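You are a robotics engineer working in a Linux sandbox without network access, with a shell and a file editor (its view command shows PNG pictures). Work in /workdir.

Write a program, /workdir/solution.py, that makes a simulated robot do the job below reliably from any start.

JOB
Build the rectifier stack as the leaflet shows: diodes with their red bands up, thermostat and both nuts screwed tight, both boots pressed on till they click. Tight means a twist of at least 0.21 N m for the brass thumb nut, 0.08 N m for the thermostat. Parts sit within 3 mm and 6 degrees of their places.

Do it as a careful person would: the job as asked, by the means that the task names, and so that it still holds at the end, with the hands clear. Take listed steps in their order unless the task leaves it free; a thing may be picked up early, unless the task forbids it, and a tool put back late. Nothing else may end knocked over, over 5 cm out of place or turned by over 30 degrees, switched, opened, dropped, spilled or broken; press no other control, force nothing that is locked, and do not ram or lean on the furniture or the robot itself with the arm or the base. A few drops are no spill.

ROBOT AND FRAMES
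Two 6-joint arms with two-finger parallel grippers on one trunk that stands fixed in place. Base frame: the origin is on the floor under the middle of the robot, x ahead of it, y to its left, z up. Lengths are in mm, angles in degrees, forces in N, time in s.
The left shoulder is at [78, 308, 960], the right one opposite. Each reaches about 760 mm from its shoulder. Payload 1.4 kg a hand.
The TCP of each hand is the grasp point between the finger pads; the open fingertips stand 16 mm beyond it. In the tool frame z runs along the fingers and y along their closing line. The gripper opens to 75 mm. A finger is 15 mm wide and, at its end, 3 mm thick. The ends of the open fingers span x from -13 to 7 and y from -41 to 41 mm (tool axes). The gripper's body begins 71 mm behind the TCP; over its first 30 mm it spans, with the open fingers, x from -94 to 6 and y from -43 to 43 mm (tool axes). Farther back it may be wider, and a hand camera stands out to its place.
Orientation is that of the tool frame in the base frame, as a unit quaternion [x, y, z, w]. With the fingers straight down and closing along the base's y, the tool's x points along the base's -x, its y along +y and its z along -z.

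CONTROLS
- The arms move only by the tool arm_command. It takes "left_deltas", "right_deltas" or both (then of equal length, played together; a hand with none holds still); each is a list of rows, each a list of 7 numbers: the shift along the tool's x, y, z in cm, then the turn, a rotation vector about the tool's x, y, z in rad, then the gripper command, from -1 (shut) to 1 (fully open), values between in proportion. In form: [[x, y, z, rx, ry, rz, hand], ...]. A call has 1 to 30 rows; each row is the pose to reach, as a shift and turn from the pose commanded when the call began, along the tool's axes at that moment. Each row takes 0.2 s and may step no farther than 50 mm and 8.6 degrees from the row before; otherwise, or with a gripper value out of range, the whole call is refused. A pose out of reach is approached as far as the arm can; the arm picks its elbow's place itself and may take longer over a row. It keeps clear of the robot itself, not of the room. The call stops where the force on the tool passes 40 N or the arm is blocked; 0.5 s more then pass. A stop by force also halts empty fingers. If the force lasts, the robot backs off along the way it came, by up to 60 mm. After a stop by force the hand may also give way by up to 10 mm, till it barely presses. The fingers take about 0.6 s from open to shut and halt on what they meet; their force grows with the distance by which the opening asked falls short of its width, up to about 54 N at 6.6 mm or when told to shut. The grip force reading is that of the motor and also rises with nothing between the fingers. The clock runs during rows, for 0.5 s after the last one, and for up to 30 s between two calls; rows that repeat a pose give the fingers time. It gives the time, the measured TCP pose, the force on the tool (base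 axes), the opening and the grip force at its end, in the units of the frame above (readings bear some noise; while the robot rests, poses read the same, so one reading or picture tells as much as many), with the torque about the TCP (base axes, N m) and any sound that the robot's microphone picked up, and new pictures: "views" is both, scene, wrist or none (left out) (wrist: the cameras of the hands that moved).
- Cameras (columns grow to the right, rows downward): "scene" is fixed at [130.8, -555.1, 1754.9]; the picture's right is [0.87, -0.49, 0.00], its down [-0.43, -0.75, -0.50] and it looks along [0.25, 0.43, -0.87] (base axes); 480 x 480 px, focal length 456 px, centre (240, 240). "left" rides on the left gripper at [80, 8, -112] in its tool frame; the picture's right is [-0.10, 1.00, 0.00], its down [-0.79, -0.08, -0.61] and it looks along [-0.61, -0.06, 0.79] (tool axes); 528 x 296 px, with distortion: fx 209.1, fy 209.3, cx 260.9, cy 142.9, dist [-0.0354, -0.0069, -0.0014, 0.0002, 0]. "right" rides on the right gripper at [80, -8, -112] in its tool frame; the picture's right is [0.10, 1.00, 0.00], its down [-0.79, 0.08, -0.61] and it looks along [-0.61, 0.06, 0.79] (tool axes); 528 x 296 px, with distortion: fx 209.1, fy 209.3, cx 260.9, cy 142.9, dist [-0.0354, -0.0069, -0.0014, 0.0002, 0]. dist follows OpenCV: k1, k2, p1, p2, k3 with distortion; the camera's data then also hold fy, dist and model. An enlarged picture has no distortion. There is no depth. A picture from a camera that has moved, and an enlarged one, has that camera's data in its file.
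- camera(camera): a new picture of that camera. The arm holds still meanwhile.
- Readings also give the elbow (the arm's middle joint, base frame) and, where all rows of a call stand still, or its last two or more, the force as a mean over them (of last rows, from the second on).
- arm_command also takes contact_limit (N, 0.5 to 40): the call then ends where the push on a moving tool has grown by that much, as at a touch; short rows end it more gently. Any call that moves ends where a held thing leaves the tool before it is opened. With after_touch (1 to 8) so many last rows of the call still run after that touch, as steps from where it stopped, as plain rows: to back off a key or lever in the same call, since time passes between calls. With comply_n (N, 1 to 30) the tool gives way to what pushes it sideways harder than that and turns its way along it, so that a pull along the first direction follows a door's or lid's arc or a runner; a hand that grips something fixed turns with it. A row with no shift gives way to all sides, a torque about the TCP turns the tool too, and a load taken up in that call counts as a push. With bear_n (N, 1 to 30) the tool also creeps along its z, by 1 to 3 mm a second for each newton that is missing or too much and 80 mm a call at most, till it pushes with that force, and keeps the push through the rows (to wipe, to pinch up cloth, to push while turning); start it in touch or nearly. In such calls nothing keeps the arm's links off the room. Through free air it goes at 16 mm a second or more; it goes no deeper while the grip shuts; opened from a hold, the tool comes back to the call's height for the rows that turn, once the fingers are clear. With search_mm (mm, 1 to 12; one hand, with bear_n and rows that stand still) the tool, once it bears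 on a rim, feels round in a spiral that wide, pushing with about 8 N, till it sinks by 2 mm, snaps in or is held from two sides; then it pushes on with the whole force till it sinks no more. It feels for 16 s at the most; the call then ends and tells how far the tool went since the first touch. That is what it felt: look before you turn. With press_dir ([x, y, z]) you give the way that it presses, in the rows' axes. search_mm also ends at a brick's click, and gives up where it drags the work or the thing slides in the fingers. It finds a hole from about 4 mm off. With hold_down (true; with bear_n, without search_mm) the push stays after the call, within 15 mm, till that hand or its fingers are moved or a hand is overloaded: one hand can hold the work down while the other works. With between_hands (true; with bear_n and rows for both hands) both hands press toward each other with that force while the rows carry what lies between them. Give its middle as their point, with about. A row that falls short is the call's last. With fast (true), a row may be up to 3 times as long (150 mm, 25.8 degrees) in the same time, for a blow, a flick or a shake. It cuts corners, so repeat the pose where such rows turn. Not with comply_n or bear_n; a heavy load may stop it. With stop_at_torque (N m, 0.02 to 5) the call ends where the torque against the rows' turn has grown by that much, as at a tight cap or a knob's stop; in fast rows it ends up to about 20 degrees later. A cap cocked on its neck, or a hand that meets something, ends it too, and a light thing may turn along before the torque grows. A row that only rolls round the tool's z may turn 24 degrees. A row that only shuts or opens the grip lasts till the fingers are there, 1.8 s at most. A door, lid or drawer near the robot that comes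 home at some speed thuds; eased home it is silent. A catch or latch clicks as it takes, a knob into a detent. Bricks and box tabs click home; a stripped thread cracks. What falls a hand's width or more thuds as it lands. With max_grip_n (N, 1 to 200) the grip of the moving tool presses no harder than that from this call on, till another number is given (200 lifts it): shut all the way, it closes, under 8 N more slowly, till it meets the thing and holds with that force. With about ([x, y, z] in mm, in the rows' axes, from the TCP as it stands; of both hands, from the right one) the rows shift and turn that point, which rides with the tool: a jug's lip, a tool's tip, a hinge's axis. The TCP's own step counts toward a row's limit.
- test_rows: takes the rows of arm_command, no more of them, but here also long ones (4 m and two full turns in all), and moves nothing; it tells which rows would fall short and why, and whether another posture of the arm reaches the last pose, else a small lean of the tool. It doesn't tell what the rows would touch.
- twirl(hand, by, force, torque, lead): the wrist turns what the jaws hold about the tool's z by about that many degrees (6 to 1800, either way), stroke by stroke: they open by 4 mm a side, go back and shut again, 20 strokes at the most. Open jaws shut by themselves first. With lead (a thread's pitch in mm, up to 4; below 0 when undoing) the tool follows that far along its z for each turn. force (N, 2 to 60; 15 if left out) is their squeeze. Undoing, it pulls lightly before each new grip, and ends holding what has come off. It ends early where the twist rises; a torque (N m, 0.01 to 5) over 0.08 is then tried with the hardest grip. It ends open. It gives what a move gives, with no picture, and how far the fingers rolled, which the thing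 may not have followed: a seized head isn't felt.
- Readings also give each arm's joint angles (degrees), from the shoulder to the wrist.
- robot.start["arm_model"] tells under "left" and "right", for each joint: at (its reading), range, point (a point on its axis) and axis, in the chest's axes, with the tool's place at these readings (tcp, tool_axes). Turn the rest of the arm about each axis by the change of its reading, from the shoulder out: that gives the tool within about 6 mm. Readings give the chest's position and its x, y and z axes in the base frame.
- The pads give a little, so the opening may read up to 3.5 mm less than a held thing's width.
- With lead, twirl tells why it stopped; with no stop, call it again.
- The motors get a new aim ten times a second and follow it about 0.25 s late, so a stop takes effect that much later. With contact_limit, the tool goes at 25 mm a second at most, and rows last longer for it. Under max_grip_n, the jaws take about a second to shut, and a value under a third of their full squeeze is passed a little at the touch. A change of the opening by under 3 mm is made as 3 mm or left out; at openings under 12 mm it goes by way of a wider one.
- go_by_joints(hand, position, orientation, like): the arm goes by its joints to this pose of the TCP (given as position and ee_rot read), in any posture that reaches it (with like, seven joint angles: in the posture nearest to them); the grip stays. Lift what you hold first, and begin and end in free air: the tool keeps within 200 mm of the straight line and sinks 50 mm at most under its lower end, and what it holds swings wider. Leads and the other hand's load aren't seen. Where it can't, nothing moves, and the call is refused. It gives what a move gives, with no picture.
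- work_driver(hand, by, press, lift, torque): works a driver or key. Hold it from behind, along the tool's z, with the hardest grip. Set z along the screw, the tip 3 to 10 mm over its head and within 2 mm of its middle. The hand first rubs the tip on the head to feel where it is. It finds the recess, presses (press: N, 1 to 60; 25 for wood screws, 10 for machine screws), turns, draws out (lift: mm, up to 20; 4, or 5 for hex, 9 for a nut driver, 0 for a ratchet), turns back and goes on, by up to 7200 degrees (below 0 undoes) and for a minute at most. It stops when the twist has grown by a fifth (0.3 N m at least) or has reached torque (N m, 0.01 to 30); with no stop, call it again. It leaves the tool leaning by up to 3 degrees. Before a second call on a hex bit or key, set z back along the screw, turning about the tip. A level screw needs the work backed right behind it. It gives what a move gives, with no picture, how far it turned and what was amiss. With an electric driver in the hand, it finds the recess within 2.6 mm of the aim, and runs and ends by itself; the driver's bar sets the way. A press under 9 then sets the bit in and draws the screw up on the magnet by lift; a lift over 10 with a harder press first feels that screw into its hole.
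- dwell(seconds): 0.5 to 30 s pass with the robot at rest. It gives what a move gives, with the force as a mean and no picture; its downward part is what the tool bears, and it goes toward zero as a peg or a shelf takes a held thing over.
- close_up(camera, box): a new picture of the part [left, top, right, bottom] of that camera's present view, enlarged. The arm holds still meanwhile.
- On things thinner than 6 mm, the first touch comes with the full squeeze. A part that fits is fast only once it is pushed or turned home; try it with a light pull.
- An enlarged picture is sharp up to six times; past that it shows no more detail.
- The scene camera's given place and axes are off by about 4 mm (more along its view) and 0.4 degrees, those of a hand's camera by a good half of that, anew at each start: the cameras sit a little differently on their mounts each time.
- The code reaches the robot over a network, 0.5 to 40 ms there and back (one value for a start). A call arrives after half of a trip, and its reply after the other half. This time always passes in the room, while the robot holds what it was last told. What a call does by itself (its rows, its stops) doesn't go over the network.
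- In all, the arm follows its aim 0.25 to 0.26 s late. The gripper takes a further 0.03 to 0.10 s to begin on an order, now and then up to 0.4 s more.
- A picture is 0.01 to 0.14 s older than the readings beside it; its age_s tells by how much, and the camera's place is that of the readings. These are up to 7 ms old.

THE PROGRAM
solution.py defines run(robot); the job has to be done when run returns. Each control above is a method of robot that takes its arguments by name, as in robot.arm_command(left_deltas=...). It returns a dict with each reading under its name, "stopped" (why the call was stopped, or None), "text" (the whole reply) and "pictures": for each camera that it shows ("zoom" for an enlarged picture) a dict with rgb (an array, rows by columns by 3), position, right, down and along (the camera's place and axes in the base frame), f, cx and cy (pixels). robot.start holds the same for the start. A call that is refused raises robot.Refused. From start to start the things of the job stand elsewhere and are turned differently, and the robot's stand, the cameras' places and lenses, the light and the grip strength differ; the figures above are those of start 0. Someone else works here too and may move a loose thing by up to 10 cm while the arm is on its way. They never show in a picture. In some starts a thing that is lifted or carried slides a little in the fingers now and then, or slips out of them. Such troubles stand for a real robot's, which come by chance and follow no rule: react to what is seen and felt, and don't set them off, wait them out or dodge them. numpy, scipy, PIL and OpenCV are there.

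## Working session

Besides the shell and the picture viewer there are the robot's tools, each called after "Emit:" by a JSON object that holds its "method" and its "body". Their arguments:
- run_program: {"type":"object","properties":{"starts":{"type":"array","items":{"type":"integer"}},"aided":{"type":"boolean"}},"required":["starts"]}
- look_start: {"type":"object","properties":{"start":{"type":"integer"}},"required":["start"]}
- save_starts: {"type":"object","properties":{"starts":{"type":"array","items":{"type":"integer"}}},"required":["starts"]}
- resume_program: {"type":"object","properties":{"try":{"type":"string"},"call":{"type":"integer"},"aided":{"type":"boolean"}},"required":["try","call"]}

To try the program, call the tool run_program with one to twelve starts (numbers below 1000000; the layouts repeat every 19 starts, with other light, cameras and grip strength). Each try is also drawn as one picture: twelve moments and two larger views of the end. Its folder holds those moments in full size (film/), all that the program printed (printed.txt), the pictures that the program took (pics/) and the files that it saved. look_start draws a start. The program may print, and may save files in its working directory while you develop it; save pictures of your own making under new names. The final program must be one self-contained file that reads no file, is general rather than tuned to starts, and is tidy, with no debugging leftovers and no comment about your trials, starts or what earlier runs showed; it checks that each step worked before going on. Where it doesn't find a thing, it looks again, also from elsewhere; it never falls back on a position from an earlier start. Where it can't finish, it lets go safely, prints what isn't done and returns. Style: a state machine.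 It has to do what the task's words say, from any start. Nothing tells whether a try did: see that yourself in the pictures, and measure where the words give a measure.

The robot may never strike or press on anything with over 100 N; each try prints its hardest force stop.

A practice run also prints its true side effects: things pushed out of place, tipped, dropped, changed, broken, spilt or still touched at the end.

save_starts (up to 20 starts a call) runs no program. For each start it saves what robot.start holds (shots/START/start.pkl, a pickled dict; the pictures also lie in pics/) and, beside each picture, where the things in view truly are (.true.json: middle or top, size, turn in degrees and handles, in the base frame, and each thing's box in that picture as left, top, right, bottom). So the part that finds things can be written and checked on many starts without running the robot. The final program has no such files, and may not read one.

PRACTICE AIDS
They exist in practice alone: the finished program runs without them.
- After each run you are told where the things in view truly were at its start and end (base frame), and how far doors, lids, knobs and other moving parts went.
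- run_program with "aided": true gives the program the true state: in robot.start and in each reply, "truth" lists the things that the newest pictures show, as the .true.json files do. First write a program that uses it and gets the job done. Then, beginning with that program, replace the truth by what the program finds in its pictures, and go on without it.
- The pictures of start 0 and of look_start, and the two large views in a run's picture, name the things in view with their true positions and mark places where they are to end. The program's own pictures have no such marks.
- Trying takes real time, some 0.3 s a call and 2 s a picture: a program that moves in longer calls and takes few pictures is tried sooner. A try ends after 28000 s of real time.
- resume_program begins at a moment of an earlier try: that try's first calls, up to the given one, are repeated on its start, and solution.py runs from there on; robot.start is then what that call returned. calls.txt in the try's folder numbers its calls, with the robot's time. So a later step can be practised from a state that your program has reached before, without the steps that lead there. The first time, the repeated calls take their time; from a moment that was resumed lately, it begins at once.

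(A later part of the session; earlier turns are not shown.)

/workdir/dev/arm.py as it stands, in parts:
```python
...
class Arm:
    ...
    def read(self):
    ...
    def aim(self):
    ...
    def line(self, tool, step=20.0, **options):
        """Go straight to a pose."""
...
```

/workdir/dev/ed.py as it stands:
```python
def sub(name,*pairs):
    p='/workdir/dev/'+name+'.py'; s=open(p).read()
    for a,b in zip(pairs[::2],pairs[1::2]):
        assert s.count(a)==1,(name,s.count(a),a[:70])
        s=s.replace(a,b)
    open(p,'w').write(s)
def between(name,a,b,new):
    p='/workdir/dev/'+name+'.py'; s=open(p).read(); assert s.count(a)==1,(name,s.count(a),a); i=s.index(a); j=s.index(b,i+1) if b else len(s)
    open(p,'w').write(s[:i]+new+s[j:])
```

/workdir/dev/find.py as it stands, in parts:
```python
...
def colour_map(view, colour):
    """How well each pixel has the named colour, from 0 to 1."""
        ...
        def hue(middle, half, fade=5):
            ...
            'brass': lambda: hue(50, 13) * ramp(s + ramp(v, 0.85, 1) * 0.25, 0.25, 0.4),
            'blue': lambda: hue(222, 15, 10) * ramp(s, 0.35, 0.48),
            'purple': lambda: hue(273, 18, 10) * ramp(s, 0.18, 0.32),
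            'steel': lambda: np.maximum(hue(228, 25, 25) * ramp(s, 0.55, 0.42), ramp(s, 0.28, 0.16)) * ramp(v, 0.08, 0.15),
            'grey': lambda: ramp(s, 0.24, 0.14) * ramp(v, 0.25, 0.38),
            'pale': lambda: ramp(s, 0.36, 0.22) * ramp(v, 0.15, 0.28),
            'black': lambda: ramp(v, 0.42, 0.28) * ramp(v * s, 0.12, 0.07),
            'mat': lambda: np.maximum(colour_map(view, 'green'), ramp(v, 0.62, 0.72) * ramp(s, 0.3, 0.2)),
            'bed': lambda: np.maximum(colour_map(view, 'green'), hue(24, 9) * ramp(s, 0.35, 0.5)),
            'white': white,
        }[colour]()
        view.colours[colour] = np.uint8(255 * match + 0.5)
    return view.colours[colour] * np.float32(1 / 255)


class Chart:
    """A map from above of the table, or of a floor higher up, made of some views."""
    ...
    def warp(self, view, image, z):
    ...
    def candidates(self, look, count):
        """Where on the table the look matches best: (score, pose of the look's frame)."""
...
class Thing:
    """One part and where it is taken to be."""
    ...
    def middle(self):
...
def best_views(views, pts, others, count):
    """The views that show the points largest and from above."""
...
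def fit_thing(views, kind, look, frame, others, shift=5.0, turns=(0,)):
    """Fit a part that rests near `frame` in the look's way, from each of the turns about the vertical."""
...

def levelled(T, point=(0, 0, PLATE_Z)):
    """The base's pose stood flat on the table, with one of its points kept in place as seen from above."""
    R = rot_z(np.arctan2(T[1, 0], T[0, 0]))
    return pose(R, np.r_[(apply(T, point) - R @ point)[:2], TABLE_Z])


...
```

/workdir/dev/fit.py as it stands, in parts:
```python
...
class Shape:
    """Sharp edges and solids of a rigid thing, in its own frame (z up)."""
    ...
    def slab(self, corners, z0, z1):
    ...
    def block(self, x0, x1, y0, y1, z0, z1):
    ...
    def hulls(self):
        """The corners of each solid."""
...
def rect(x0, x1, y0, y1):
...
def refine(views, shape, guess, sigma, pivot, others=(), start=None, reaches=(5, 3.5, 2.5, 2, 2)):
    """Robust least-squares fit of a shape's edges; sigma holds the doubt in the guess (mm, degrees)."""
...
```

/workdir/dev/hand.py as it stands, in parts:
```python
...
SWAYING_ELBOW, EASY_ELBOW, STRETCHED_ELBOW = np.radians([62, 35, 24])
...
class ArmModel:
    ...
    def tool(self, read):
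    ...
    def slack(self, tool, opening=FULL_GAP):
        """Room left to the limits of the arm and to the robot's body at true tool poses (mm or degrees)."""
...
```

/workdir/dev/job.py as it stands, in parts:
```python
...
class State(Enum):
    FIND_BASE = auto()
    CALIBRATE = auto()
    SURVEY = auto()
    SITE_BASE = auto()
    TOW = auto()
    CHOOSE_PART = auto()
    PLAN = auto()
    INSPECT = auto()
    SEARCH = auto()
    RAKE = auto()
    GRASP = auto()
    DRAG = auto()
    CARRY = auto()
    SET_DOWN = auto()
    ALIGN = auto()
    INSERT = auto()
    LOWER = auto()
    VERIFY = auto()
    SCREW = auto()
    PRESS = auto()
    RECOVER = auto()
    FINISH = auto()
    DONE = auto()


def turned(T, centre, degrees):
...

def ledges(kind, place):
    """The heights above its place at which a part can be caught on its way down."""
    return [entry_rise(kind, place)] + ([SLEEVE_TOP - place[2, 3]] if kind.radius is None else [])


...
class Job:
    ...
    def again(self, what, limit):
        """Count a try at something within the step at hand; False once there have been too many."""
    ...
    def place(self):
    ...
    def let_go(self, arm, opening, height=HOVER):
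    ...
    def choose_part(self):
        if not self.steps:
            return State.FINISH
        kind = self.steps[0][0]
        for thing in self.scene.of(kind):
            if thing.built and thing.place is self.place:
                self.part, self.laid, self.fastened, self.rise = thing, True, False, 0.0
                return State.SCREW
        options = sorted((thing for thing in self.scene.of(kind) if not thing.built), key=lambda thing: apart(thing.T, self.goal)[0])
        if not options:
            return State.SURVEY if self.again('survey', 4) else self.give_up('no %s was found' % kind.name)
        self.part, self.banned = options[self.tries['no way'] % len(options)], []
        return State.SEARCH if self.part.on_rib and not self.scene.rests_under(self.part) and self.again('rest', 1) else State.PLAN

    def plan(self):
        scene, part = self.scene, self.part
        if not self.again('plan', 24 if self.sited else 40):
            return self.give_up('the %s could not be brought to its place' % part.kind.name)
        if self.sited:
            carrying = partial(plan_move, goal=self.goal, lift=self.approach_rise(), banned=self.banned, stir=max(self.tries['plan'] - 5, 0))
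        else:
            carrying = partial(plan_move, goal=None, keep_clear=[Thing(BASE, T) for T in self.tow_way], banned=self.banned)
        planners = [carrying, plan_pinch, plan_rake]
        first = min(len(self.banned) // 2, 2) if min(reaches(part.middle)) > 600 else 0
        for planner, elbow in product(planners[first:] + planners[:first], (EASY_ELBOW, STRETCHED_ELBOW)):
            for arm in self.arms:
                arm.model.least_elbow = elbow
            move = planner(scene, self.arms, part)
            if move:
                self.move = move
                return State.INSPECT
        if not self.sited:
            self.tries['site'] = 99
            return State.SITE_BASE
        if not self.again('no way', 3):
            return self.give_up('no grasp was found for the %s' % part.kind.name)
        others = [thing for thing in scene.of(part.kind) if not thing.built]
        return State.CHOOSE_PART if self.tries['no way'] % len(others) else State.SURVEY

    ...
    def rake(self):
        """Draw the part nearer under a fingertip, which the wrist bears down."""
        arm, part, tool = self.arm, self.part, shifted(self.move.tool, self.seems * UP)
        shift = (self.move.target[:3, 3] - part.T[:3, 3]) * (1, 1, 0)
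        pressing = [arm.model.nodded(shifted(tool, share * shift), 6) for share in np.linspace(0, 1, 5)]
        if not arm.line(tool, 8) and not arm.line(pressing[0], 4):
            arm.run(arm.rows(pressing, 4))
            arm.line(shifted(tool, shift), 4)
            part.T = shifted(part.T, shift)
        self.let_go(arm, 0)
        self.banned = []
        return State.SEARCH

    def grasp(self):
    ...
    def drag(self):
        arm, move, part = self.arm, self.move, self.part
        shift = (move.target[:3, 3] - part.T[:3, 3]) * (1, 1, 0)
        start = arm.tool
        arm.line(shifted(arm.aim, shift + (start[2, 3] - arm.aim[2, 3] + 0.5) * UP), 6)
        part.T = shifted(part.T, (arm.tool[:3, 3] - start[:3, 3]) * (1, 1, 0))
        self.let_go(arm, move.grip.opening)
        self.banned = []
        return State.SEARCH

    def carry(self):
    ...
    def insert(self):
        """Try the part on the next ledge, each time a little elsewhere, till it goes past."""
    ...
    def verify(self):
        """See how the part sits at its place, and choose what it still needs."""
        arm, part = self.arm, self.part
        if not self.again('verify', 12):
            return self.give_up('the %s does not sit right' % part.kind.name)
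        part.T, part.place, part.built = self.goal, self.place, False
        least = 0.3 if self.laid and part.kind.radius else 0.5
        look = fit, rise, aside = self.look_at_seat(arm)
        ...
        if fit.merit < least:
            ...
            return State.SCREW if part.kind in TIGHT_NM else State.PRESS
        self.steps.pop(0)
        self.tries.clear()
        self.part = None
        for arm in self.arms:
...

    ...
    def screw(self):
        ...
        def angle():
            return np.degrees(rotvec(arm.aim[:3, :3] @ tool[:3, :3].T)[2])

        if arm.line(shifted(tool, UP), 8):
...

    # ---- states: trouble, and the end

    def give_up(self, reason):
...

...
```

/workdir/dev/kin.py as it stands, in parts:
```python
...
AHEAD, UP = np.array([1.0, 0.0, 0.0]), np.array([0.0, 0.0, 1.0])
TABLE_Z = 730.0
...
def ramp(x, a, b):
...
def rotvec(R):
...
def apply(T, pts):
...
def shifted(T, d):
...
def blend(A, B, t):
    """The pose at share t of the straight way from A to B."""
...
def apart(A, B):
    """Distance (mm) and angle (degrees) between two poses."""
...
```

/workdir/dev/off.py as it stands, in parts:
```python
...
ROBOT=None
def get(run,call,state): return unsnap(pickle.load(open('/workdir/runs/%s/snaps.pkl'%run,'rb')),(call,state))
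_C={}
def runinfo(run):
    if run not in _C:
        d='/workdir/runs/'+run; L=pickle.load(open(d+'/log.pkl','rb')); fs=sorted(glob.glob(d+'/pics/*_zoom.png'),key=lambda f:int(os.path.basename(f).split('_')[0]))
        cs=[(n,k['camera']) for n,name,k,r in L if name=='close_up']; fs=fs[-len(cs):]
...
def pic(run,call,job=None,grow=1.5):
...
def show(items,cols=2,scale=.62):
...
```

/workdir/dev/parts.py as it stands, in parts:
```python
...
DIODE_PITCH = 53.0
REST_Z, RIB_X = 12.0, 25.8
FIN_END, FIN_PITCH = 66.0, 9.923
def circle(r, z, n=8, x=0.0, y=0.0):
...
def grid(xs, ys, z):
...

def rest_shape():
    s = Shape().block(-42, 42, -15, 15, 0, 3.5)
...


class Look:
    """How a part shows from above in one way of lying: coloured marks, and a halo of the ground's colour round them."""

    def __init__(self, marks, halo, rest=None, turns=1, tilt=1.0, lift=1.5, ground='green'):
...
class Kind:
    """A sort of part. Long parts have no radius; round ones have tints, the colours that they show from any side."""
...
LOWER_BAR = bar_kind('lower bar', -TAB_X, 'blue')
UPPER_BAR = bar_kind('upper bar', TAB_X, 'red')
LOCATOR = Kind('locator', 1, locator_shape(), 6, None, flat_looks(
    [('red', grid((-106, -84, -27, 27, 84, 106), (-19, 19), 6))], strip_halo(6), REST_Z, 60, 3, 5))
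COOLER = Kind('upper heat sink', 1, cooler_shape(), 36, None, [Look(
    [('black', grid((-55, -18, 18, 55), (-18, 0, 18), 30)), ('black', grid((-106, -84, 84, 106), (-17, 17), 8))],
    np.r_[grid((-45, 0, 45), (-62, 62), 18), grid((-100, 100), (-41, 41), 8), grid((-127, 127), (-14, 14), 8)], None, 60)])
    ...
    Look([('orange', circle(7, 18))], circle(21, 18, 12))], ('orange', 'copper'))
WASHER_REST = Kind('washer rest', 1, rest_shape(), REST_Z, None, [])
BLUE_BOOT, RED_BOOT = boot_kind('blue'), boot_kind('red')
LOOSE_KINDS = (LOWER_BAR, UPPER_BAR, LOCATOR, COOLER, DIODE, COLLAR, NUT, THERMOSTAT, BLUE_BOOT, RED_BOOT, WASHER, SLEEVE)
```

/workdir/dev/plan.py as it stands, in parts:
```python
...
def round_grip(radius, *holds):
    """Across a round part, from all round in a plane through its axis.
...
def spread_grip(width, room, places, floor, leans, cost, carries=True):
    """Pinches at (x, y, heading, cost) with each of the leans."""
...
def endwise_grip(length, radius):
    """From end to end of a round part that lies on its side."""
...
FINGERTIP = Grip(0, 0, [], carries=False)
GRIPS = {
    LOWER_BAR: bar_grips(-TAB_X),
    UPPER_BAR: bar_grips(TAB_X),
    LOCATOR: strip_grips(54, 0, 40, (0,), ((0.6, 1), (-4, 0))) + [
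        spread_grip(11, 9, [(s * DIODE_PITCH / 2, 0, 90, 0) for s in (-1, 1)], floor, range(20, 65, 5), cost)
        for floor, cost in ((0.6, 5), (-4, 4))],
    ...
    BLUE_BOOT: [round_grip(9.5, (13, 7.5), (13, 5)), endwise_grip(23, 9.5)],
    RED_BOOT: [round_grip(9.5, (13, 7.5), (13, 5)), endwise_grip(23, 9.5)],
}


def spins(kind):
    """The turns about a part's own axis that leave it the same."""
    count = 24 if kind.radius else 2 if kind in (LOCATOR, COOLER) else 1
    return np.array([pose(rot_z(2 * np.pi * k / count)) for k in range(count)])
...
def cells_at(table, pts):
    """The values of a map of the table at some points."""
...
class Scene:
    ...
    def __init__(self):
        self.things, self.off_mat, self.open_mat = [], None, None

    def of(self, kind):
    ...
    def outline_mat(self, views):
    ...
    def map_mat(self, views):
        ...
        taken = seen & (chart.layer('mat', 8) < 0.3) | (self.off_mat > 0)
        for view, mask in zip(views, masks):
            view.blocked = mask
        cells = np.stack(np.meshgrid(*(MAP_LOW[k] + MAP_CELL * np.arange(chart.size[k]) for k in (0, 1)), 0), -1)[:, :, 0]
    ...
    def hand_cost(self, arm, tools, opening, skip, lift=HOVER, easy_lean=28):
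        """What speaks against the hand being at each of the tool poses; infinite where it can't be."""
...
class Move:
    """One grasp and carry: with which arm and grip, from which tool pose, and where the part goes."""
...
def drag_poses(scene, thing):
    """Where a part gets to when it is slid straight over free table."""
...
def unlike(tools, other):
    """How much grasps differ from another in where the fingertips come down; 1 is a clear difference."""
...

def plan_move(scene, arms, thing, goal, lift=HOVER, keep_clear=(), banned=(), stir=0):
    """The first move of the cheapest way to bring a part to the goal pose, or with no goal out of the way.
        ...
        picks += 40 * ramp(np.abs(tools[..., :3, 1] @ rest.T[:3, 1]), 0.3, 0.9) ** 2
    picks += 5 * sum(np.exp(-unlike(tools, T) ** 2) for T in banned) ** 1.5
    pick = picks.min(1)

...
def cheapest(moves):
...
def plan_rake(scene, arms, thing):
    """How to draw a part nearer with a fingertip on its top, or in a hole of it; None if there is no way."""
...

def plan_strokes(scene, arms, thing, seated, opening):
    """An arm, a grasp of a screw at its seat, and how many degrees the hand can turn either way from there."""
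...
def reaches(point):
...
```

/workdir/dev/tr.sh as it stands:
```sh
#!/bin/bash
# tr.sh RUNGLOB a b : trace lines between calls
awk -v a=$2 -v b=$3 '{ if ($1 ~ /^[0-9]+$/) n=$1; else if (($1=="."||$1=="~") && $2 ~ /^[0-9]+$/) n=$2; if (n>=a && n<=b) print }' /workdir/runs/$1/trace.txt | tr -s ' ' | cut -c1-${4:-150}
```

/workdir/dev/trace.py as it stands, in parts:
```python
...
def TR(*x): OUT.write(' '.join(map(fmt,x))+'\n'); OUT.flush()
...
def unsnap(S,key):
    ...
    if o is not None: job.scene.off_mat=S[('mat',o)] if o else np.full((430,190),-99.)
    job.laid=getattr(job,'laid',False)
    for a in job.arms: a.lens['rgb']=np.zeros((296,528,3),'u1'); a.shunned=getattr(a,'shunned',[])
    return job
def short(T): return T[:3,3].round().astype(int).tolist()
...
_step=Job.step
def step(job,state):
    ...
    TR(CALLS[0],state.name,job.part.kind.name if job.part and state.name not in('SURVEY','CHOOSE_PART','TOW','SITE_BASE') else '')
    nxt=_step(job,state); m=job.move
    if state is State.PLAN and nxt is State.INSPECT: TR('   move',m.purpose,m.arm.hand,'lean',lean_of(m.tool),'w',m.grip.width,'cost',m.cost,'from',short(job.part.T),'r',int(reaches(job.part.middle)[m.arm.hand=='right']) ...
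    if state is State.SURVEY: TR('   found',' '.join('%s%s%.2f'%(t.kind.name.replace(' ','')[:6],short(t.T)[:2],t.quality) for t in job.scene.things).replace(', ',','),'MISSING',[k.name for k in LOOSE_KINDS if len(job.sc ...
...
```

View /tmp/a.png

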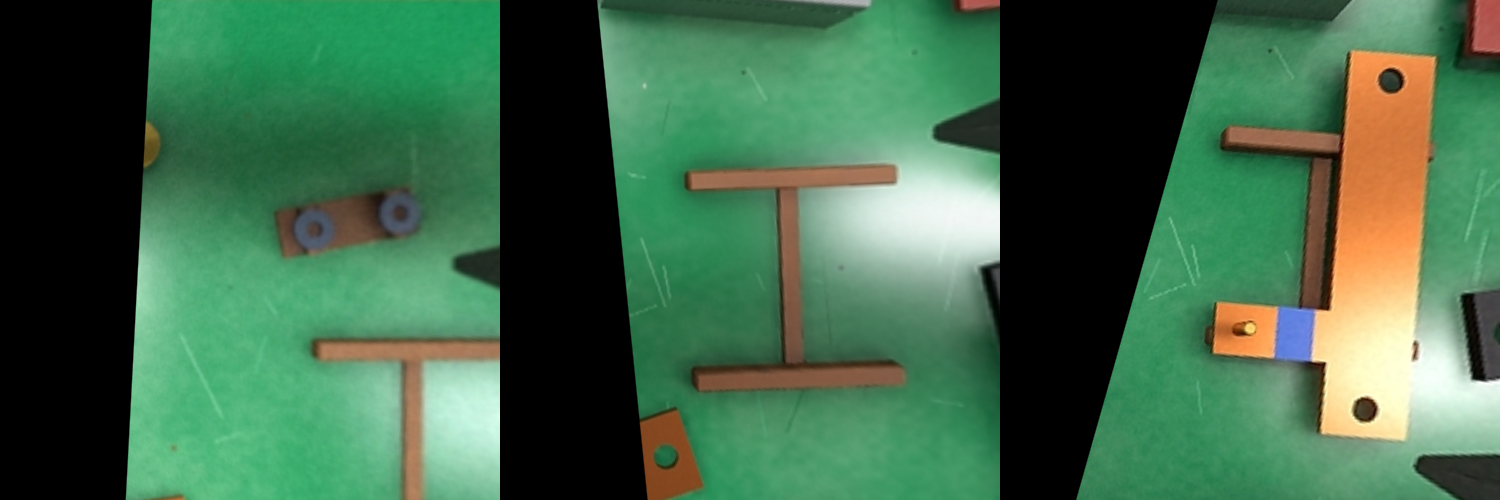

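```bash
cd /workdir/dev; sed -n 86,110p fit.py; cat > /tmp/e.py <<'EOF'
exec(open('/workdir/dev/ed.py').read())
sub('parts',
"def rest_shape():","def washer_rest_shape():",
"""

class Look:""","""

def bar_rest_shape():
    s = Shape().block(-RAIL_X, RAIL_X, -6, 6, 0, 6)
    s.lines += [((5 - RAIL_X, y, 6), (RAIL_X - 5, y, 6)) for y in (-6, 6)]
    for x in (-RAIL_X, RAIL_X):
        s.block(x - 5, x + 5, -62.5, 62.5, 0, REST_Z).slab(rect(x - 5, x + 5, -62.5, 62.5), 0, REST_Z)
    return s


class Look:""",
"REST_Z, RIB_X = 12.0, 25.8","REST_Z, RIB_X, RAIL_X = 12.0, 25.8, 60.0",
"WASHER_REST = Kind('washer rest', 1, rest_shape(), REST_Z, None, [])\n",
"""WASHER_REST = Kind('washer rest', 1, washer_rest_shape(), REST_Z, None, [])
BAR_REST = Kind('bar rest', 1, bar_rest_shape(), REST_Z, None, [Look(
    [('wood', np.r_[grid((-RAIL_X, RAIL_X), np.linspace(-55, 55, 6), 10), grid((-40, -20, 0, 20, 40), (0,), 6)])],
    grid((-80, -40, 40, 80), (-50, -22, 22, 50), 6), None, 60)])
""")
sub('find',"""            'bed': lambda: np.maximum(colour_map(view, 'green'), hue(24, 9) * ramp(s, 0.35, 0.5)),
""","""            'wood': lambda: hue(22, 11) * ramp(s, 0.3, 0.45),
            'bed': lambda: np.maximum(colour_map(view, 'green'), colour_map(view, 'wood')),
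""")
EOF
python3 /tmp/e.py; cat > /tmp/c3.py <<'EOF'
exec(open('/workdir/dev/off.py').read())
def survey_views(run):
    P,L,S=runinfo(run); k=[k for k in S if k[1]=='SURVEY'][0]; job=get(run,*k); R={m:r for m,name,kk,r in L}
    return [pic(run,n,job,4) for n in sorted(P) if n<k[0] and R[n-1].get(P[n][1]+'_finger_gap',0)<10]
def shape(rx=60,w=5,l=62.5,h=12,cw=6,ch=6):
    s = Shape().block(-rx, rx, -cw, cw, 0, ch)
    s.lines += [((w - rx, y, z), (rx - w, y, z)) for y in (-cw, cw) for z in (0,ch)]
    for x in (-rx, rx): s.block(x - w, x + w, -l, l, 0, h).slab(rect(x - w, x + w, -l, l), 0, h)
    return s
D=[]
for run,c in (('050_start196',(600,-130)),('050_start151',(540,360)),('049_start191',(450,-100))):
    V=survey_views(run); c=np.array(c,float)
    ch=Chart(V,c-170,c+170,4); sc,fr=ch.candidates(BAR_REST.looks[0],1)[0]
    t=fit_thing(V,BAR_REST,BAR_REST.looks[0],fr,()); print(sc,short(t.T),t.quality)
    D.append((best_views(V,t.corners,(),4),t.T))
p=dict(rx=60,w=5,l=62.5,h=12,cw=6,ch=6)
def sc(p): return np.mean([refine(V,shape(**p),T,(3,3,3,1,1,2),T[:3,3],reaches=(3,2,1.2,1,1)).share for V,T in D])
for it in range(2):
  for k in p:
    r={d:sc({**p,k:p[k]+d}) for d in (-2,-1,-.5,0,.5,1,2)}; d=max(r,key=r.get); p[k]+=d; print(k,p[k],round(r[d],3),end='; ')
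show([(V[0],shape(**p),T) for V,T in D],3,.5)
EOF
python3 /tmp/c3.py
```

```text
            t0, t1 = (z0 - grow - eye[2]) / d[:, 2], (z1 + grow - eye[2]) / d[:, 2]
            near = np.maximum(mid - half, np.minimum(t0, t1))
            far = np.minimum(mid + half, np.maximum(t0, t1))
            behind |= (gap > 0) & (near < far) & (near < 1) & (far > 0)
        return behind

    def hulls(self):
        """The corners of each solid."""
        boxes = [[(x, y, z) for x in b[0::3] for y in b[1::3] for z in b[2::3]] for b in self.boxes]
        drums = [np.r_[circle(r, z0, 10, x, y), circle(r, z1, 10, x, y)] for x, y, r, z0, z1 in self.drums]
        return [np.array(hull, float) for hull in boxes + drums]

    def distance(self, pts):
        """How far points are from the nearest solid; negative inside."""
        nearest = np.full(pts.shape[:-1], np.inf)
        for box in np.array(self.boxes).reshape(-1, 2, 3):
            out = np.maximum(box[0] - pts, pts - box[1])
            nearest = np.minimum(nearest, np.linalg.norm(np.maximum(out, 0), axis=-1) + np.minimum(out.max(-1), 0))
        for x, y, r, z0, z1 in self.drums:
            side = np.hypot(pts[..., 0] - x, pts[..., 1] - y) - r
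            end = np.maximum(z0 - pts[..., 2], pts[..., 2] - z1)
            nearest = np.minimum(nearest, np.hypot(np.maximum(side, 0), np.maximum(end, 0)) + np.minimum(np.maximum(side, end), 0))
        return nearest


0.7327756 [602, -180, 732] 0.7154296897481643
0.7319072 [544, 376, 730] 0.730494173308346
0.5762637 [457, -109, 730] 0.6631693388549467
rx 60 0.562; w 5.5 0.582; l 60.5 0.596; h 11 0.613; cw 5.5 0.636; ch 5.5 0.642; rx 60 0.642; w 5.5 0.642; l 60.5 0.642; h 11 0.642; cw 5.5 0.642; ch 5.5 0.642; 
```

View /tmp/a.png

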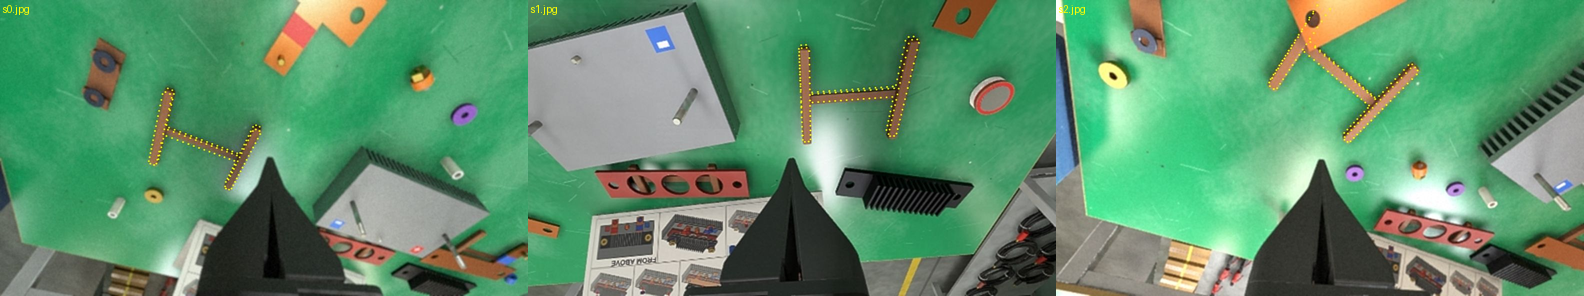

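```bash
cd /workdir/dev; cat > /tmp/e.py <<'EOF'
exec(open('/workdir/dev/ed.py').read())
sub('parts',
"""    s = Shape().block(-RAIL_X, RAIL_X, -6, 6, 0, 6)
    s.lines += [((5 - RAIL_X, y, 6), (RAIL_X - 5, y, 6)) for y in (-6, 6)]
    for x in (-RAIL_X, RAIL_X):
        s.block(x - 5, x + 5, -62.5, 62.5, 0, REST_Z).slab(rect(x - 5, x + 5, -62.5, 62.5), 0, REST_Z)
""","""    s = Shape().block(-RAIL_X, RAIL_X, -5.6, 5.6, 0, 5.5)
    s.lines += [((6 - RAIL_X, y, z), (RAIL_X - 6, y, z)) for y in (-5.6, 5.6) for z in (0, 5.5)]
    for x in (-RAIL_X, RAIL_X):
        s.block(x - 5.6, x + 5.6, -61, 61, 0, 11.5).slab(rect(x - 5.6, x + 5.6, -61, 61), 0, 11.5)
""")
sub('find','''def levelled(''','''def find_bar_rest(views, bar):
    """The pose of the rest under or beside a bar, from views in which the parts are blocked out; None if it doesn't show."""
    look, cover = BAR_REST.looks[0], [(bar.kind.shape, bar.T)]
    frames = Chart(views, bar.middle[:2] - 230, bar.middle[:2] + 230, 4).candidates(look, 4)
    rests = [fit_thing(views, BAR_REST, look, frame, cover, turns=(0, -8, 8)) for _, frame in frames]
    rest = max(filter(None, rests), key=lambda rest: rest.quality, default=None)
    return rest.T if rest and rest.quality > 0.45 else None


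def levelled(''')
sub('plan',
"""        self.things, self.off_mat, self.open_mat = [], None, None
""","""        self.things, self.rest_places = [], {}
        self.off_mat = self.open_mat = None
""",
"""        for view, mask in zip(views, masks):
""","""        for bar in self.of(LOWER_BAR) + self.of(UPPER_BAR):
            if bar.kind not in self.rest_places:
                self.rest_places[bar.kind] = find_bar_rest(views, bar)
        for view, mask in zip(views, masks):
""",
"count = 24 if kind.radius else 2 if kind in (LOCATOR, COOLER) else 1","count = 24 if kind.radius else 2 if kind in (LOCATOR, COOLER, BAR_REST) else 1")
sub('trace',"    job.laid=getattr(job,'laid',False)\n","    job.laid=getattr(job,'laid',False); job.scene.rest_places=getattr(job.scene,'rest_places',{})\n")
EOF
python3 /tmp/e.py; cat > /tmp/c4.py <<'EOF'
exec(open('/workdir/dev/off.py').read())
import time
_ft=fit_thing
def fit_thing(views,kind,*a,**k):
    t=_ft(views,kind,*a,**k)
    if kind is BAR_REST and t: Q.append(t)
    return t
ims=[]
for d in sorted(sum((glob.glob('/workdir/runs/'+g) for g in sys.argv[2:]),[])):
    if d.endswith('.link') or not os.path.exists(d+'/log.pkl'): continue
    run=os.path.basename(d); P,L,S=runinfo(run)
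    k=[k for k in S if k[1]=='SURVEY'][0]
    job=get(run,*k); after=unsnap(S,[q for q in S if q[1]=='SITE_BASE'][0])
    R={m:r for m,name,kk,r in L}
    V=[pic(run,n,job,4) for n in sorted(P) if n<k[0] and R[n-1].get(P[n][1]+'_finger_gap',0)<10]
    Q=[]; sc=after.scene; sc.rest_places={}; sc.outline_mat(V); t=time.time(); sc.map_mat(V)
    print(run[9:],int(run[9:])%19,[(k.name[:3],None if T is None else short(T)) for k,T in sc.rest_places.items()],[round(q.quality,2) for q in Q],'%.0fs'%(time.time()-t),flush=True)
    for k,T in sc.rest_places.items():
        bar=sc.of(k)[0]; c=bar.middle if T is None else T[:3,3]
        v=best_views(V,circle(70,735,8,*c[:2]),(),1)[0]; ch=Chart([v],c[:2]-120,c[:2]+120,1.5)
        im=np.dstack([ch.warp(v,v.rgb[...,k].astype('f4'),10) for k in (2,1,0)]).astype('u1').copy()
        if T is not None:
            for h in BAR_REST.shape.hulls(): cv2.polylines(im,[cv2.convexHull(((apply(T,h)[:,:2]-ch.low)/1.5).round().astype('i4'))],True,(0,255,255))
        cv2.putText(im,run[9:],(2,12),0,.45,(255,255,255)); ims.append(im[:160,:160])
    _C.clear()
while len(ims)%8: ims.append(ims[0]*0)
cv2.imwrite(sys.argv[1],np.vstack([np.hstack(ims[k:k+8]) for k in range(0,len(ims),8)]))
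EOF
(python3 /tmp/c4.py /tmp/r1.png '049*' '048*17[35]' > /tmp/r1.txt &  python3 /tmp/c4.py /tmp/r2.png '050*' '048*18[23]' > /tmp/r2.txt; wait); cat /tmp/r1.txt /tmp/r2.txt; python3 -c "
import cv2,numpy as np; cv2.imwrite('/tmp/a.png',np.vstack([cv2.imread('/tmp/r1.png'),cv2.imread('/tmp/r2.png')]))"
```

```text
173 2 [('low', [541, 235, 731]), ('upp', [467, -403, 731])] [np.float64(0.25), np.float64(0.8), np.float64(0.22), np.float64(0.16), np.float64(0.81), np.float64(0.28), np.float64(0.26), np.float64(0.32)] 4s
175 4 [('low', [499, 495, 732]), ('upp', [563, -143, 730])] [np.float64(0.28), np.float64(0.75), np.float64(0.22), np.float64(0.23), np.float64(0.74), np.float64(0.3), np.float64(0.35), np.float64(0.21)] 5s
190 0 [('low', [559, 384, 732]), ('upp', [460, -208, 730])] [np.float64(0.77), np.float64(0.33), np.float64(0.17), np.float64(0.17), np.float64(0.82), np.float64(0.38), np.float64(0.31), np.float64(0.2)] 4s
191 1 [('low', [514, 505, 732]), ('upp', [457, -109, 731])] [np.float64(0.25), np.float64(0.77), np.float64(0.17), np.float64(0.46), np.float64(0.81), np.float64(0.18), np.float64(0.21), np.float64(0.33)] 4s
193 3 [('low', [577, 305, 730]), ('upp', [637, -193, 732])] [np.float64(0.78), np.float64(0.21), np.float64(0.38), np.float64(0.16), np.float64(0.84), np.float64(0.28), np.float64(0.16), np.float64(0.29)] 5s
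195 5 [('low', [501, 224, 731]), ('upp', None)] [np.float64(0.7), np.float64(0.18), np.float64(0.21), np.float64(0.34), np.float64(0.37), np.float64(0.26)] 4s
196 6 [('low', [619, 431, 731]), ('upp', None)] [np.float64(0.23), np.float64(0.71), np.float64(0.44), np.float64(0.29), np.float64(0.17), np.float64(0.22), np.float64(0.19)] 4s
197 7 [('low', [574, 393, 731]), ('upp', [507, -239, 731])] [np.float64(0.24), np.float64(0.77), np.float64(0.2), np.float64(0.14), np.float64(0.67), np.float64(0.22), np.float64(0.24), np.float64(0.26)] 5s
204 14 [('low', [552, 365, 731]), ('upp', [555, -230, 731])] [np.float64(0.77), np.float64(0.28), np.float64(0.23), np.float64(0.34), np.float64(0.87), np.float64(0.31), np.float64(0.18), np.float64(0.18)] 6s
205 15 [('low', [526, 127, 732]), ('upp', [570, -467, 731])] [np.float64(0.76), np.float64(0.21), np.float64(0.17), np.float64(0.13), np.float64(0.83), np.float64(0.25), np.float64(0.27), np.float64(0.21)] 5s
182 11 [('low', [557, 375, 732]), ('upp', [549, -232, 730])] [np.float64(0.75), np.float64(0.27), np.float64(0.18), np.float64(0.24), np.float64(0.71), np.float64(0.29), np.float64(0.26), np.float64(0.22)] 5s
183 12 [('low', [485, 150, 731]), ('upp', [494, -439, 731])] [np.float64(0.29), np.float64(0.77), np.float64(0.26), np.float64(0.69), np.float64(0.21), np.float64(0.24), np.float64(0.32)] 4s
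103 8 [('low', None), ('upp', [505, -151, 732])] [np.float64(0.44), np.float64(0.21), np.float64(0.17), np.float64(0.15), np.float64(0.76), np.float64(0.24), np.float64(0.21), np.float64(0.28)] 4s
111 16 [('low', [541, 289, 732]), ('upp', [590, -369, 731])] [np.float64(0.78), np.float64(0.24), np.float64(0.38), np.float64(0.18), np.float64(0.72), np.float64(0.19), np.float64(0.25), np.float64(0.41)] 5s
123 9 [('low', [484, 399, 732]), ('upp', [548, -270, 730])] [np.float64(0.22), np.float64(0.82), np.float64(0.15), np.float64(0.27), np.float64(0.73), np.float64(0.22), np.float64(0.19), np.float64(0.18)] 5s
151 18 [('low', [547, 376, 730]), ('upp', [572, -228, 730])] [np.float64(0.74), np.float64(0.21), np.float64(0.41), np.float64(0.22), np.float64(0.76), np.float64(0.25), np.float64(0.33), np.float64(0.26)] 6s
196 6 [('low', [620, 432, 731]), ('upp', None)] [np.float64(0.24), np.float64(0.75), np.float64(0.41), np.float64(0.31), np.float64(0.19), np.float64(0.16), np.float64(0.19)] 5s
200 10 [('low', [494, 528, 731]), ('upp', [499, -162, 731])] [np.float64(0.24), np.float64(0.74), np.float64(0.32), np.float64(0.21), np.float64(0.72), np.float64(0.25), np.float64(0.25), np.float64(0.27)] 4s
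203 13 [('low', [563, 447, 734]), ('upp', [627, -138, 731])] [np.float64(0.61), np.float64(0.24), np.float64(0.23), np.float64(0.3), np.float64(0.74), np.float64(0.29), np.float64(0.25), np.float64(0.18)] 6s
207 17 [('low', [526, 355, 731]), ('upp', [556, -311, 730])] [np.float64(0.8), np.float64(0.27), np.float64(0.19), np.float64(0.19), np.float64(0.8), np.float64(0.29), np.float64(0.21), np.float64(0.26)] 6s
```

View /tmp/a.png

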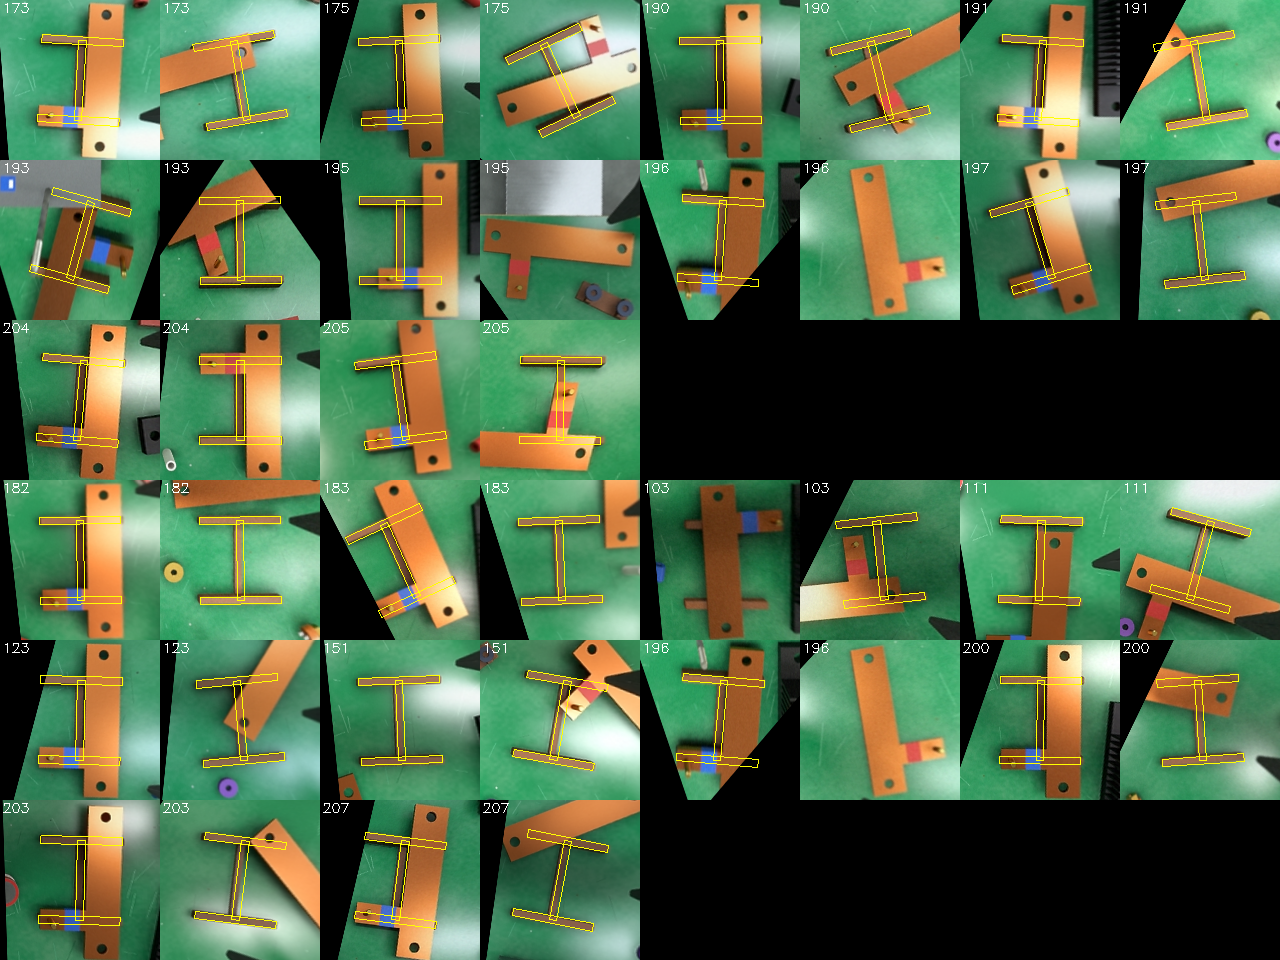

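```bash
cd /workdir/dev; cat > /tmp/e.py <<'EOF'
exec(open('/workdir/dev/ed.py').read())
sub('find',"fit_thing(views, BAR_REST, look, frame, cover, turns=(0, -8, 8))","fit_thing(views, BAR_REST, look, frame, cover, 12, (0, -8, 8))")
sub('plan',
"""    RED_BOOT: [round_grip(9.5, (13, 7.5), (13, 5)), endwise_grip(23, 9.5)],
""","""    RED_BOOT: [round_grip(9.5, (13, 7.5), (13, 5)), endwise_grip(23, 9.5)],
    BAR_REST: [spread_grip(11.2, 8, [(RAIL_X, y, 90, 0) for y in (-45, -25, 25, 45)] + [(RAIL_X, y, -90, 0) for y in (-45, -25, 25, 45)]
                           + [(x, 0, 0, 0) for x in (-30, 0, 30)], 0.8, range(0, 60, 5), 0, False)],
""",
'''def plan_strokes(''','''def plan_return(scene, arms, rest, home, banned):
    """How to slide a rest back to where it stood; None if there is no way."""
    grip, moves = GRIPS[BAR_REST][0], []
    grasps = (spins(BAR_REST)[:, None] @ grip.poses).reshape(-1, 4, 4)
    for arm in arms:
        costs = sum(scene.hand_cost(arm, blend(rest.T, home, share) @ grasps, grip.opening, [rest], 25) for share in (0, 0.5, 1))
        costs += dislike(rest.T @ grasps, banned)
        moves.append(Move(arm, grip, rest.T @ grasps[costs.argmin()], home, 'drag', costs.min()))
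    return cheapest(moves)


def plan_strokes(''',
"    picks += 5 * sum(np.exp(-unlike(tools, T) ** 2) for T in banned) ** 1.5\n","    picks += dislike(tools, banned)\n",
'''def plan_move(''','''def dislike(tools, banned):
    """What speaks against grasps that are like some which have failed."""
    return 5 * sum(np.exp(-unlike(tools, T) ** 2) for T in banned) ** 1.5


def plan_move(''')
sub('job',
"    PRESS = auto()\n","    PRESS = auto()\n    PUT_BACK = auto()\n",
"""        kind = self.steps[0][0]
        for thing in self.scene.of(kind):
""","""        kind = self.steps[0][0]
        if kind is BAR_REST:
            return State.PUT_BACK
        for thing in self.scene.of(kind):
""",
"""        scene, part = self.scene, self.part
        if not self.again('plan',""","""        scene, part = self.scene, self.part
        if part.kind is BAR_REST:
            return State.PUT_BACK
        if not self.again('plan',""",
"""            part.T = shifted(part.T, shift)
        self.let_go(arm, 0)
        self.banned = []
        return State.SEARCH
""","""            part.T = shifted(part.T, shift)
        return self.drawn(0)
""",
"""        start = arm.tool
        arm.line(shifted(arm.aim, shift + (start[2, 3] - arm.aim[2, 3] + 0.5) * UP), 6)
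        part.T = shifted(part.T, (arm.tool[:3, 3] - start[:3, 3]) * (1, 1, 0))
        self.let_go(arm, move.grip.opening)
        self.banned = []
        return State.SEARCH
""","""        start, turn = arm.tool, yaw_between(part.T, move.target) if part.kind is BAR_REST else 0
        arm.line(turned(shifted(arm.aim, shift + (start[2, 3] - arm.aim[2, 3] + 0.5) * UP), move.target[:3, 3], turn), 6)
        part.T = shifted(part.T, (arm.tool[:3, 3] - start[:3, 3]) * (1, 1, 0))
        return self.drawn(move.grip.opening)

    def drawn(self, opening):
        \"\"\"Let go of a part that was slid. A bar's rest may have come along, so putting it back becomes the step after this.\"\"\"
        places, kind = self.scene.rest_places, self.part.kind
        if places.get(kind) is not None:
            self.steps.insert(1, (BAR_REST, places[kind]))
            places[kind] = None
        self.let_go(self.arm, opening)
        self.banned = []
        return State.SEARCH
""",
"""        self.steps.pop(0)
        self.tries.clear()
""","""        return self.next_step()

    def next_step(self):
        self.steps.pop(0)
        self.tries.clear()
""",
"""            return np.degrees(rotvec(arm.aim[:3, :3] @ tool[:3, :3].T)[2])
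""","""            return yaw_between(tool, arm.aim)
""",
'''def ledges(''','''def yaw_between(A, B):
    return np.degrees(rotvec(B[:3, :3] @ A[:3, :3].T)[2])


def ledges(''',
"""    # ---- states: trouble, and the end
""","""    def put_back(self):
        \"\"\"See whether a rest has come along with its bar, and slide it back if so.\"\"\"
        scene = self.scene
        if not scene.of(BAR_REST) and self.again('rest', 2):
            self.part, self.banned = Thing(BAR_REST, self.place), []
            self.move = Move(self.arms[np.argmin(reaches(self.part.middle))], FINGERTIP, None, None, 'look', 0)
            scene.things.append(self.part)
            return State.SEARCH
        at_home = False
        for rest in scene.of(BAR_REST):
            home = min(self.place @ spins(BAR_REST), key=lambda T: apart(T, rest.T)[1])
            at_home = max(np.divide(apart(rest.T, home), (22, 12))) < 1
            move = not at_home and self.again('put back', 6) and plan_return(scene, self.arms, rest, home, self.banned)
            if move:
                self.part, self.move = rest, move
                return State.INSPECT
            scene.things.remove(rest)
        if not at_home:
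            print('Not done: the rest of a bar may be out of its place.')
        return self.next_step()

    # ---- states: trouble, and the end
""")
sub('trace',"if state is State.PLAN and nxt is State.INSPECT:","if state is State.PUT_BACK and job.steps and job.steps[0][0] is BAR_REST or state is State.PUT_BACK: TR('   rest',REST_AT)\n    if state in (State.PLAN,State.PUT_BACK) and nxt is State.INSPECT:",
"    nxt=_step(job,state); m=job.move\n","    REST_AT=state is State.PUT_BACK and ([[short(r.T),[round(v) for v in apart(r.T,job.place)]] for r in job.scene.of(BAR_REST)].__repr__())\n    nxt=_step(job,state); m=job.move\n")
sub('trace',"if state is State.PUT_BACK and job.steps and job.steps[0][0] is BAR_REST or state is State.PUT_BACK:","if REST_AT:")
EOF
python3 /tmp/e.py; python3 /tmp/c4.py /tmp/r1.png '050*103' '050*196' '049*195' '050*203' '048*183'| sed 's/np.float64//g'; ./tr.sh '050*111' 388 446 220 | grep -v anchor | cut -c1-220; grep -n "def nodded" -A12 hand.py; grep -n "def slack" -A22 hand.py
```

```text
183 12 [('low', [486, 150, 731]), ('upp', [494, -439, 731])] [(0.3), (0.77), (0.21), (0.69), (0.22), (0.29), (0.32)] 3s
195 5 [('low', [501, 224, 731]), ('upp', None)] [(0.71), (0.19), (0.21), (0.28), (0.37), (0.25)] 3s
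103 8 [('low', None), ('upp', [505, -151, 732])] [(0.43), (0.21), (0.18), (0.15), (0.76), (0.24), (0.21), (0.32)] 3s
196 6 [('low', [620, 432, 731]), ('upp', None)] [(0.24), (0.76), (0.45), (0.29), (0.19), (0.16), (0.19)] 3s
203 13 [('low', [564, 447, 731]), ('upp', [627, -138, 731])] [(0.69), (0.25), (0.21), (0.31), (0.74), (0.29), (0.26), (0.18)] 5s
 ~ 388 look_at_base 0.91/0.91 n122 d [-0.76 -0.64 0.46] r [-0.09 -0.12 0.36]
 ~ 388 look_at_seat 0.84/0.88 n191 d [1.2 0.81 -0.19] r [0.10 0.09 -0.31]
 CHECK 0.84 191 [1.4 -0.27 0.11] -0.18 0.03 
388 CHOOSE_PART 
388 PLAN upper heat sink
 move drag left lean 46 w 8.2 cost 18.2 from [748 364 730] r 690 to [651 338 730]
 cpu 8.1
388 INSPECT upper heat sink
 ~ 393 look_at 0.10/0.12 n699 d [3.0 1.4 0.32] r [0.56 -1.8 2.0]
 ~ 393 look_at 0.26/0.30 n645 d [12.2 2.6 14.6] r [-0.00 -0.19 -0.30]
393 SEARCH upper heat sink
 at [825 385 732] 0.51
400 PLAN upper heat sink
400 SURVEY 
 ~ 443 look_at_base 0.77/0.77 n257 d [-0.26 1.2 0.07] r [-0.03 0.04 0.42]
 found lowerh[336,-33]0.00 locato[336,-33]0.84 lowerb[336,-33]0.80 upperb[336,-33]0.70 diode[336,-33]0.83 sleeve[267,-102]0.83 diode[373,4]0.77 sleeve[404,36]0.73 diode[298,-71]0.73 thermo[373,-71]0.64 upperh[826,386]0.6
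 cpu 18.7
443 SITE_BASE 
 base [336 -33 730] 45.2 None
443 CHOOSE_PART 
443 PLAN upper heat sink
443 SURVEY 
120:    def nodded(self, tool, degrees):
121-        """A tool pose with the wrist bent down farther."""
122-        q = solve_arm(self.hand, self.command(tool))
123-        return self.tool(arm_chain(self.hand, q + np.radians([0, 0, 0, degrees, 0, 0]))[2])
124-
125-    def slack(self, tool, opening=FULL_GAP):
126-        """Room left to the limits of the arm and to the robot's body at true tool poses (mm or degrees)."""
127-        q = solve_arm(self.hand, self.flange(tool)) - np.radians(self.x[:6])
128-        q_room = np.degrees(np.minimum(q - JOINT_LOW, JOINT_HIGH - q))
129-        q_room[..., 3] -= 8 * ramp(np.abs(q[..., 5]), 0.35, 1.05) * (q[..., 3] > 0)
130-        elbow = 2 * np.degrees(q[..., 2] - self.least_elbow) + 3
131-        body = body_room(arm_chain(self.hand, q)[2], opening) - 3
132-        return np.min([elbow, q_room.min(-1), body], 0)
125:    def slack(self, tool, opening=FULL_GAP):
126-        """Room left to the limits of the arm and to the robot's body at true tool poses (mm or degrees)."""
127-        q = solve_arm(self.hand, self.flange(tool)) - np.radians(self.x[:6])
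128-        q_room = np.degrees(np.minimum(q - JOINT_LOW, JOINT_HIGH - q))
129-        q_room[..., 3] -= 8 * ramp(np.abs(q[..., 5]), 0.35, 1.05) * (q[..., 3] > 0)
130-        elbow = 2 * np.degrees(q[..., 2] - self.least_elbow) + 3
131-        body = body_room(arm_chain(self.hand, q)[2], opening) - 3
132-        return np.min([elbow, q_room.min(-1), body], 0)
133-
134-    def sensitivity(self, read, point):
135-        """How a point that rides with the camera shifts and turns with each unknown."""
136-        q = solve_arm(self.hand, read)
137-        p, axes, T = map(np.array, arm_chain(self.hand, q + self.bend(q)))
138-        camera = T @ self.lens()
139-
140-        def turns(axis, origin):
141-            return np.radians(np.c_[np.cross(axis, point - origin), axis])
142-
143-        joints = turns(axes, p)
144-        return np.vstack([joints, (joints * self.loads(q)[:, None])[1:5],
145-                          np.eye(3, 6), turns(np.eye(3), arm_base(self.hand)),
146-                          np.c_[camera[:3, :3].T, np.zeros((3, 3))], turns(camera[:3, :3].T, camera[:3, 3])]).T
147-
```

```bash
cd /workdir/dev; cat > /tmp/e.py <<'EOF'
exec(open('/workdir/dev/ed.py').read())
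between('find','def find_bar_rest(','def levelled(','''def find_bar_rest(views, bar):
    """The pose of the rest under a bar, from views in which the parts are blocked out; None if there is none."""
    if apply(bar.T, grid((-113, 113), (-25, 25), 0))[:, 2].max() < TABLE_Z + 6:
        return None
    look, cover = BAR_REST.looks[0], [(bar.kind.shape, bar.T)]
    frames = Chart(views, bar.middle[:2] - 230, bar.middle[:2] + 230, 4).candidates(look, 4)
    rests = [fit_thing(views, BAR_REST, look, frame, cover, 8, (0, -8, 8)) for _, frame in frames]
    rest = max(filter(None, rests), key=lambda rest: rest.quality, default=None)
    return rest.T if rest and rest.quality > 0.35 else None


''')
EOF
python3 /tmp/e.py; python3 /tmp/c4.py /tmp/a.png '050*103' '049*19[13]' '050*203' | sed 's/np.float64//g'; cat > /tmp/c5.py <<'EOF'
exec(open('/workdir/dev/off.py').read())
j=get('050_start111',443,'PLAN'); sc,th=j.scene,j.part
print(th.T.round(2),reaches(th.middle),len(drag_poses(sc,th)),cells_at(sc.off_mat,th.corners))
for a in j.arms: a.model.least_elbow=STRETCHED_ELBOW
arm=j.arms[0]
_pd=plan_draw
def plan_draw(scene,arm,thing,grip,tools,costs,purpose):
    c=scene.hand_cost(arm,tools,grip.opening,[thing],25); s=arm.model.slack(tools,0)
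    print(arm.hand,'clear',np.isfinite(costs).sum(),'hand',np.isfinite(c).sum(),'both',np.isfinite(c+costs).sum(),'slack',s.max().round(1),s[np.isfinite(costs)].max(initial=-99).round(1))
    return _pd(scene,arm,thing,grip,tools,costs,purpose)
print(plan_rake(sc,j.arms[:1],th))
EOF
python3 /tmp/c5.py; sed -n '/^def drag_poses/,/^def fits_part/p' plan.py
```

```text
191 1 [('low', [514, 505, 732]), ('upp', [457, -109, 731])] [(0.23), (0.77), (0.17), (0.48), (0.81), (0.18), (0.22), (0.33)] 5s
193 3 [('low', [577, 305, 731]), ('upp', [637, -193, 732])] [(0.79), (0.27), (0.39), (0.16), (0.84), (0.28), (0.16), (0.3)] 3s
103 8 [('low', [540, 443, 731]), ('upp', [505, -151, 732])] [(0.4), (0.21), (0.18), (0.15), (0.76), (0.24), (0.21), (0.29)] 3s
203 13 [('low', [564, 447, 731]), ('upp', [627, -138, 731])] [(0.69), (0.24), (0.18), (0.3), (0.74), (0.29), (0.26), (0.19)] 4s
[[ -0.01  -1.     0.   826.21]
 [  1.    -0.01  -0.   385.9 ]
 [  0.     0.     1.   730.13]
 [  0.     0.     0.     1.  ]] [np.float64(771.0359210843567), np.float64(1028.3761008240476)] 53 [-264. -264. -264. -264.  -36.  -36.  -36.  -36. -216. -216. -216. -216.  -84.  -84.  -84.  -84.]
left clear 990 hand 0 both 0 slack -18.0 -18.0
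left clear 910 hand 0 both 0 slack -18.0 -18.0
None
def drag_poses(scene, thing):
    """Where a part gets to when it is slid straight over free table."""
    pts = apply(thing.T, footprint(thing.kind))
    poses = []
    for a in np.radians(np.arange(90, 271, 15)):
        for distance in range(10, 130, 10):
            shift = distance * np.array([np.cos(a), np.sin(a), 0])
            fresh = thing.beside(pts + shift) > 14
            if (scene.floor_room(pts + shift, [thing])[fresh] < 4).any():
                break
            if distance % 20 == 0:
                poses.append(shifted(thing.T, shift))
    return poses


def fits_part(arm, kind, grip):
```

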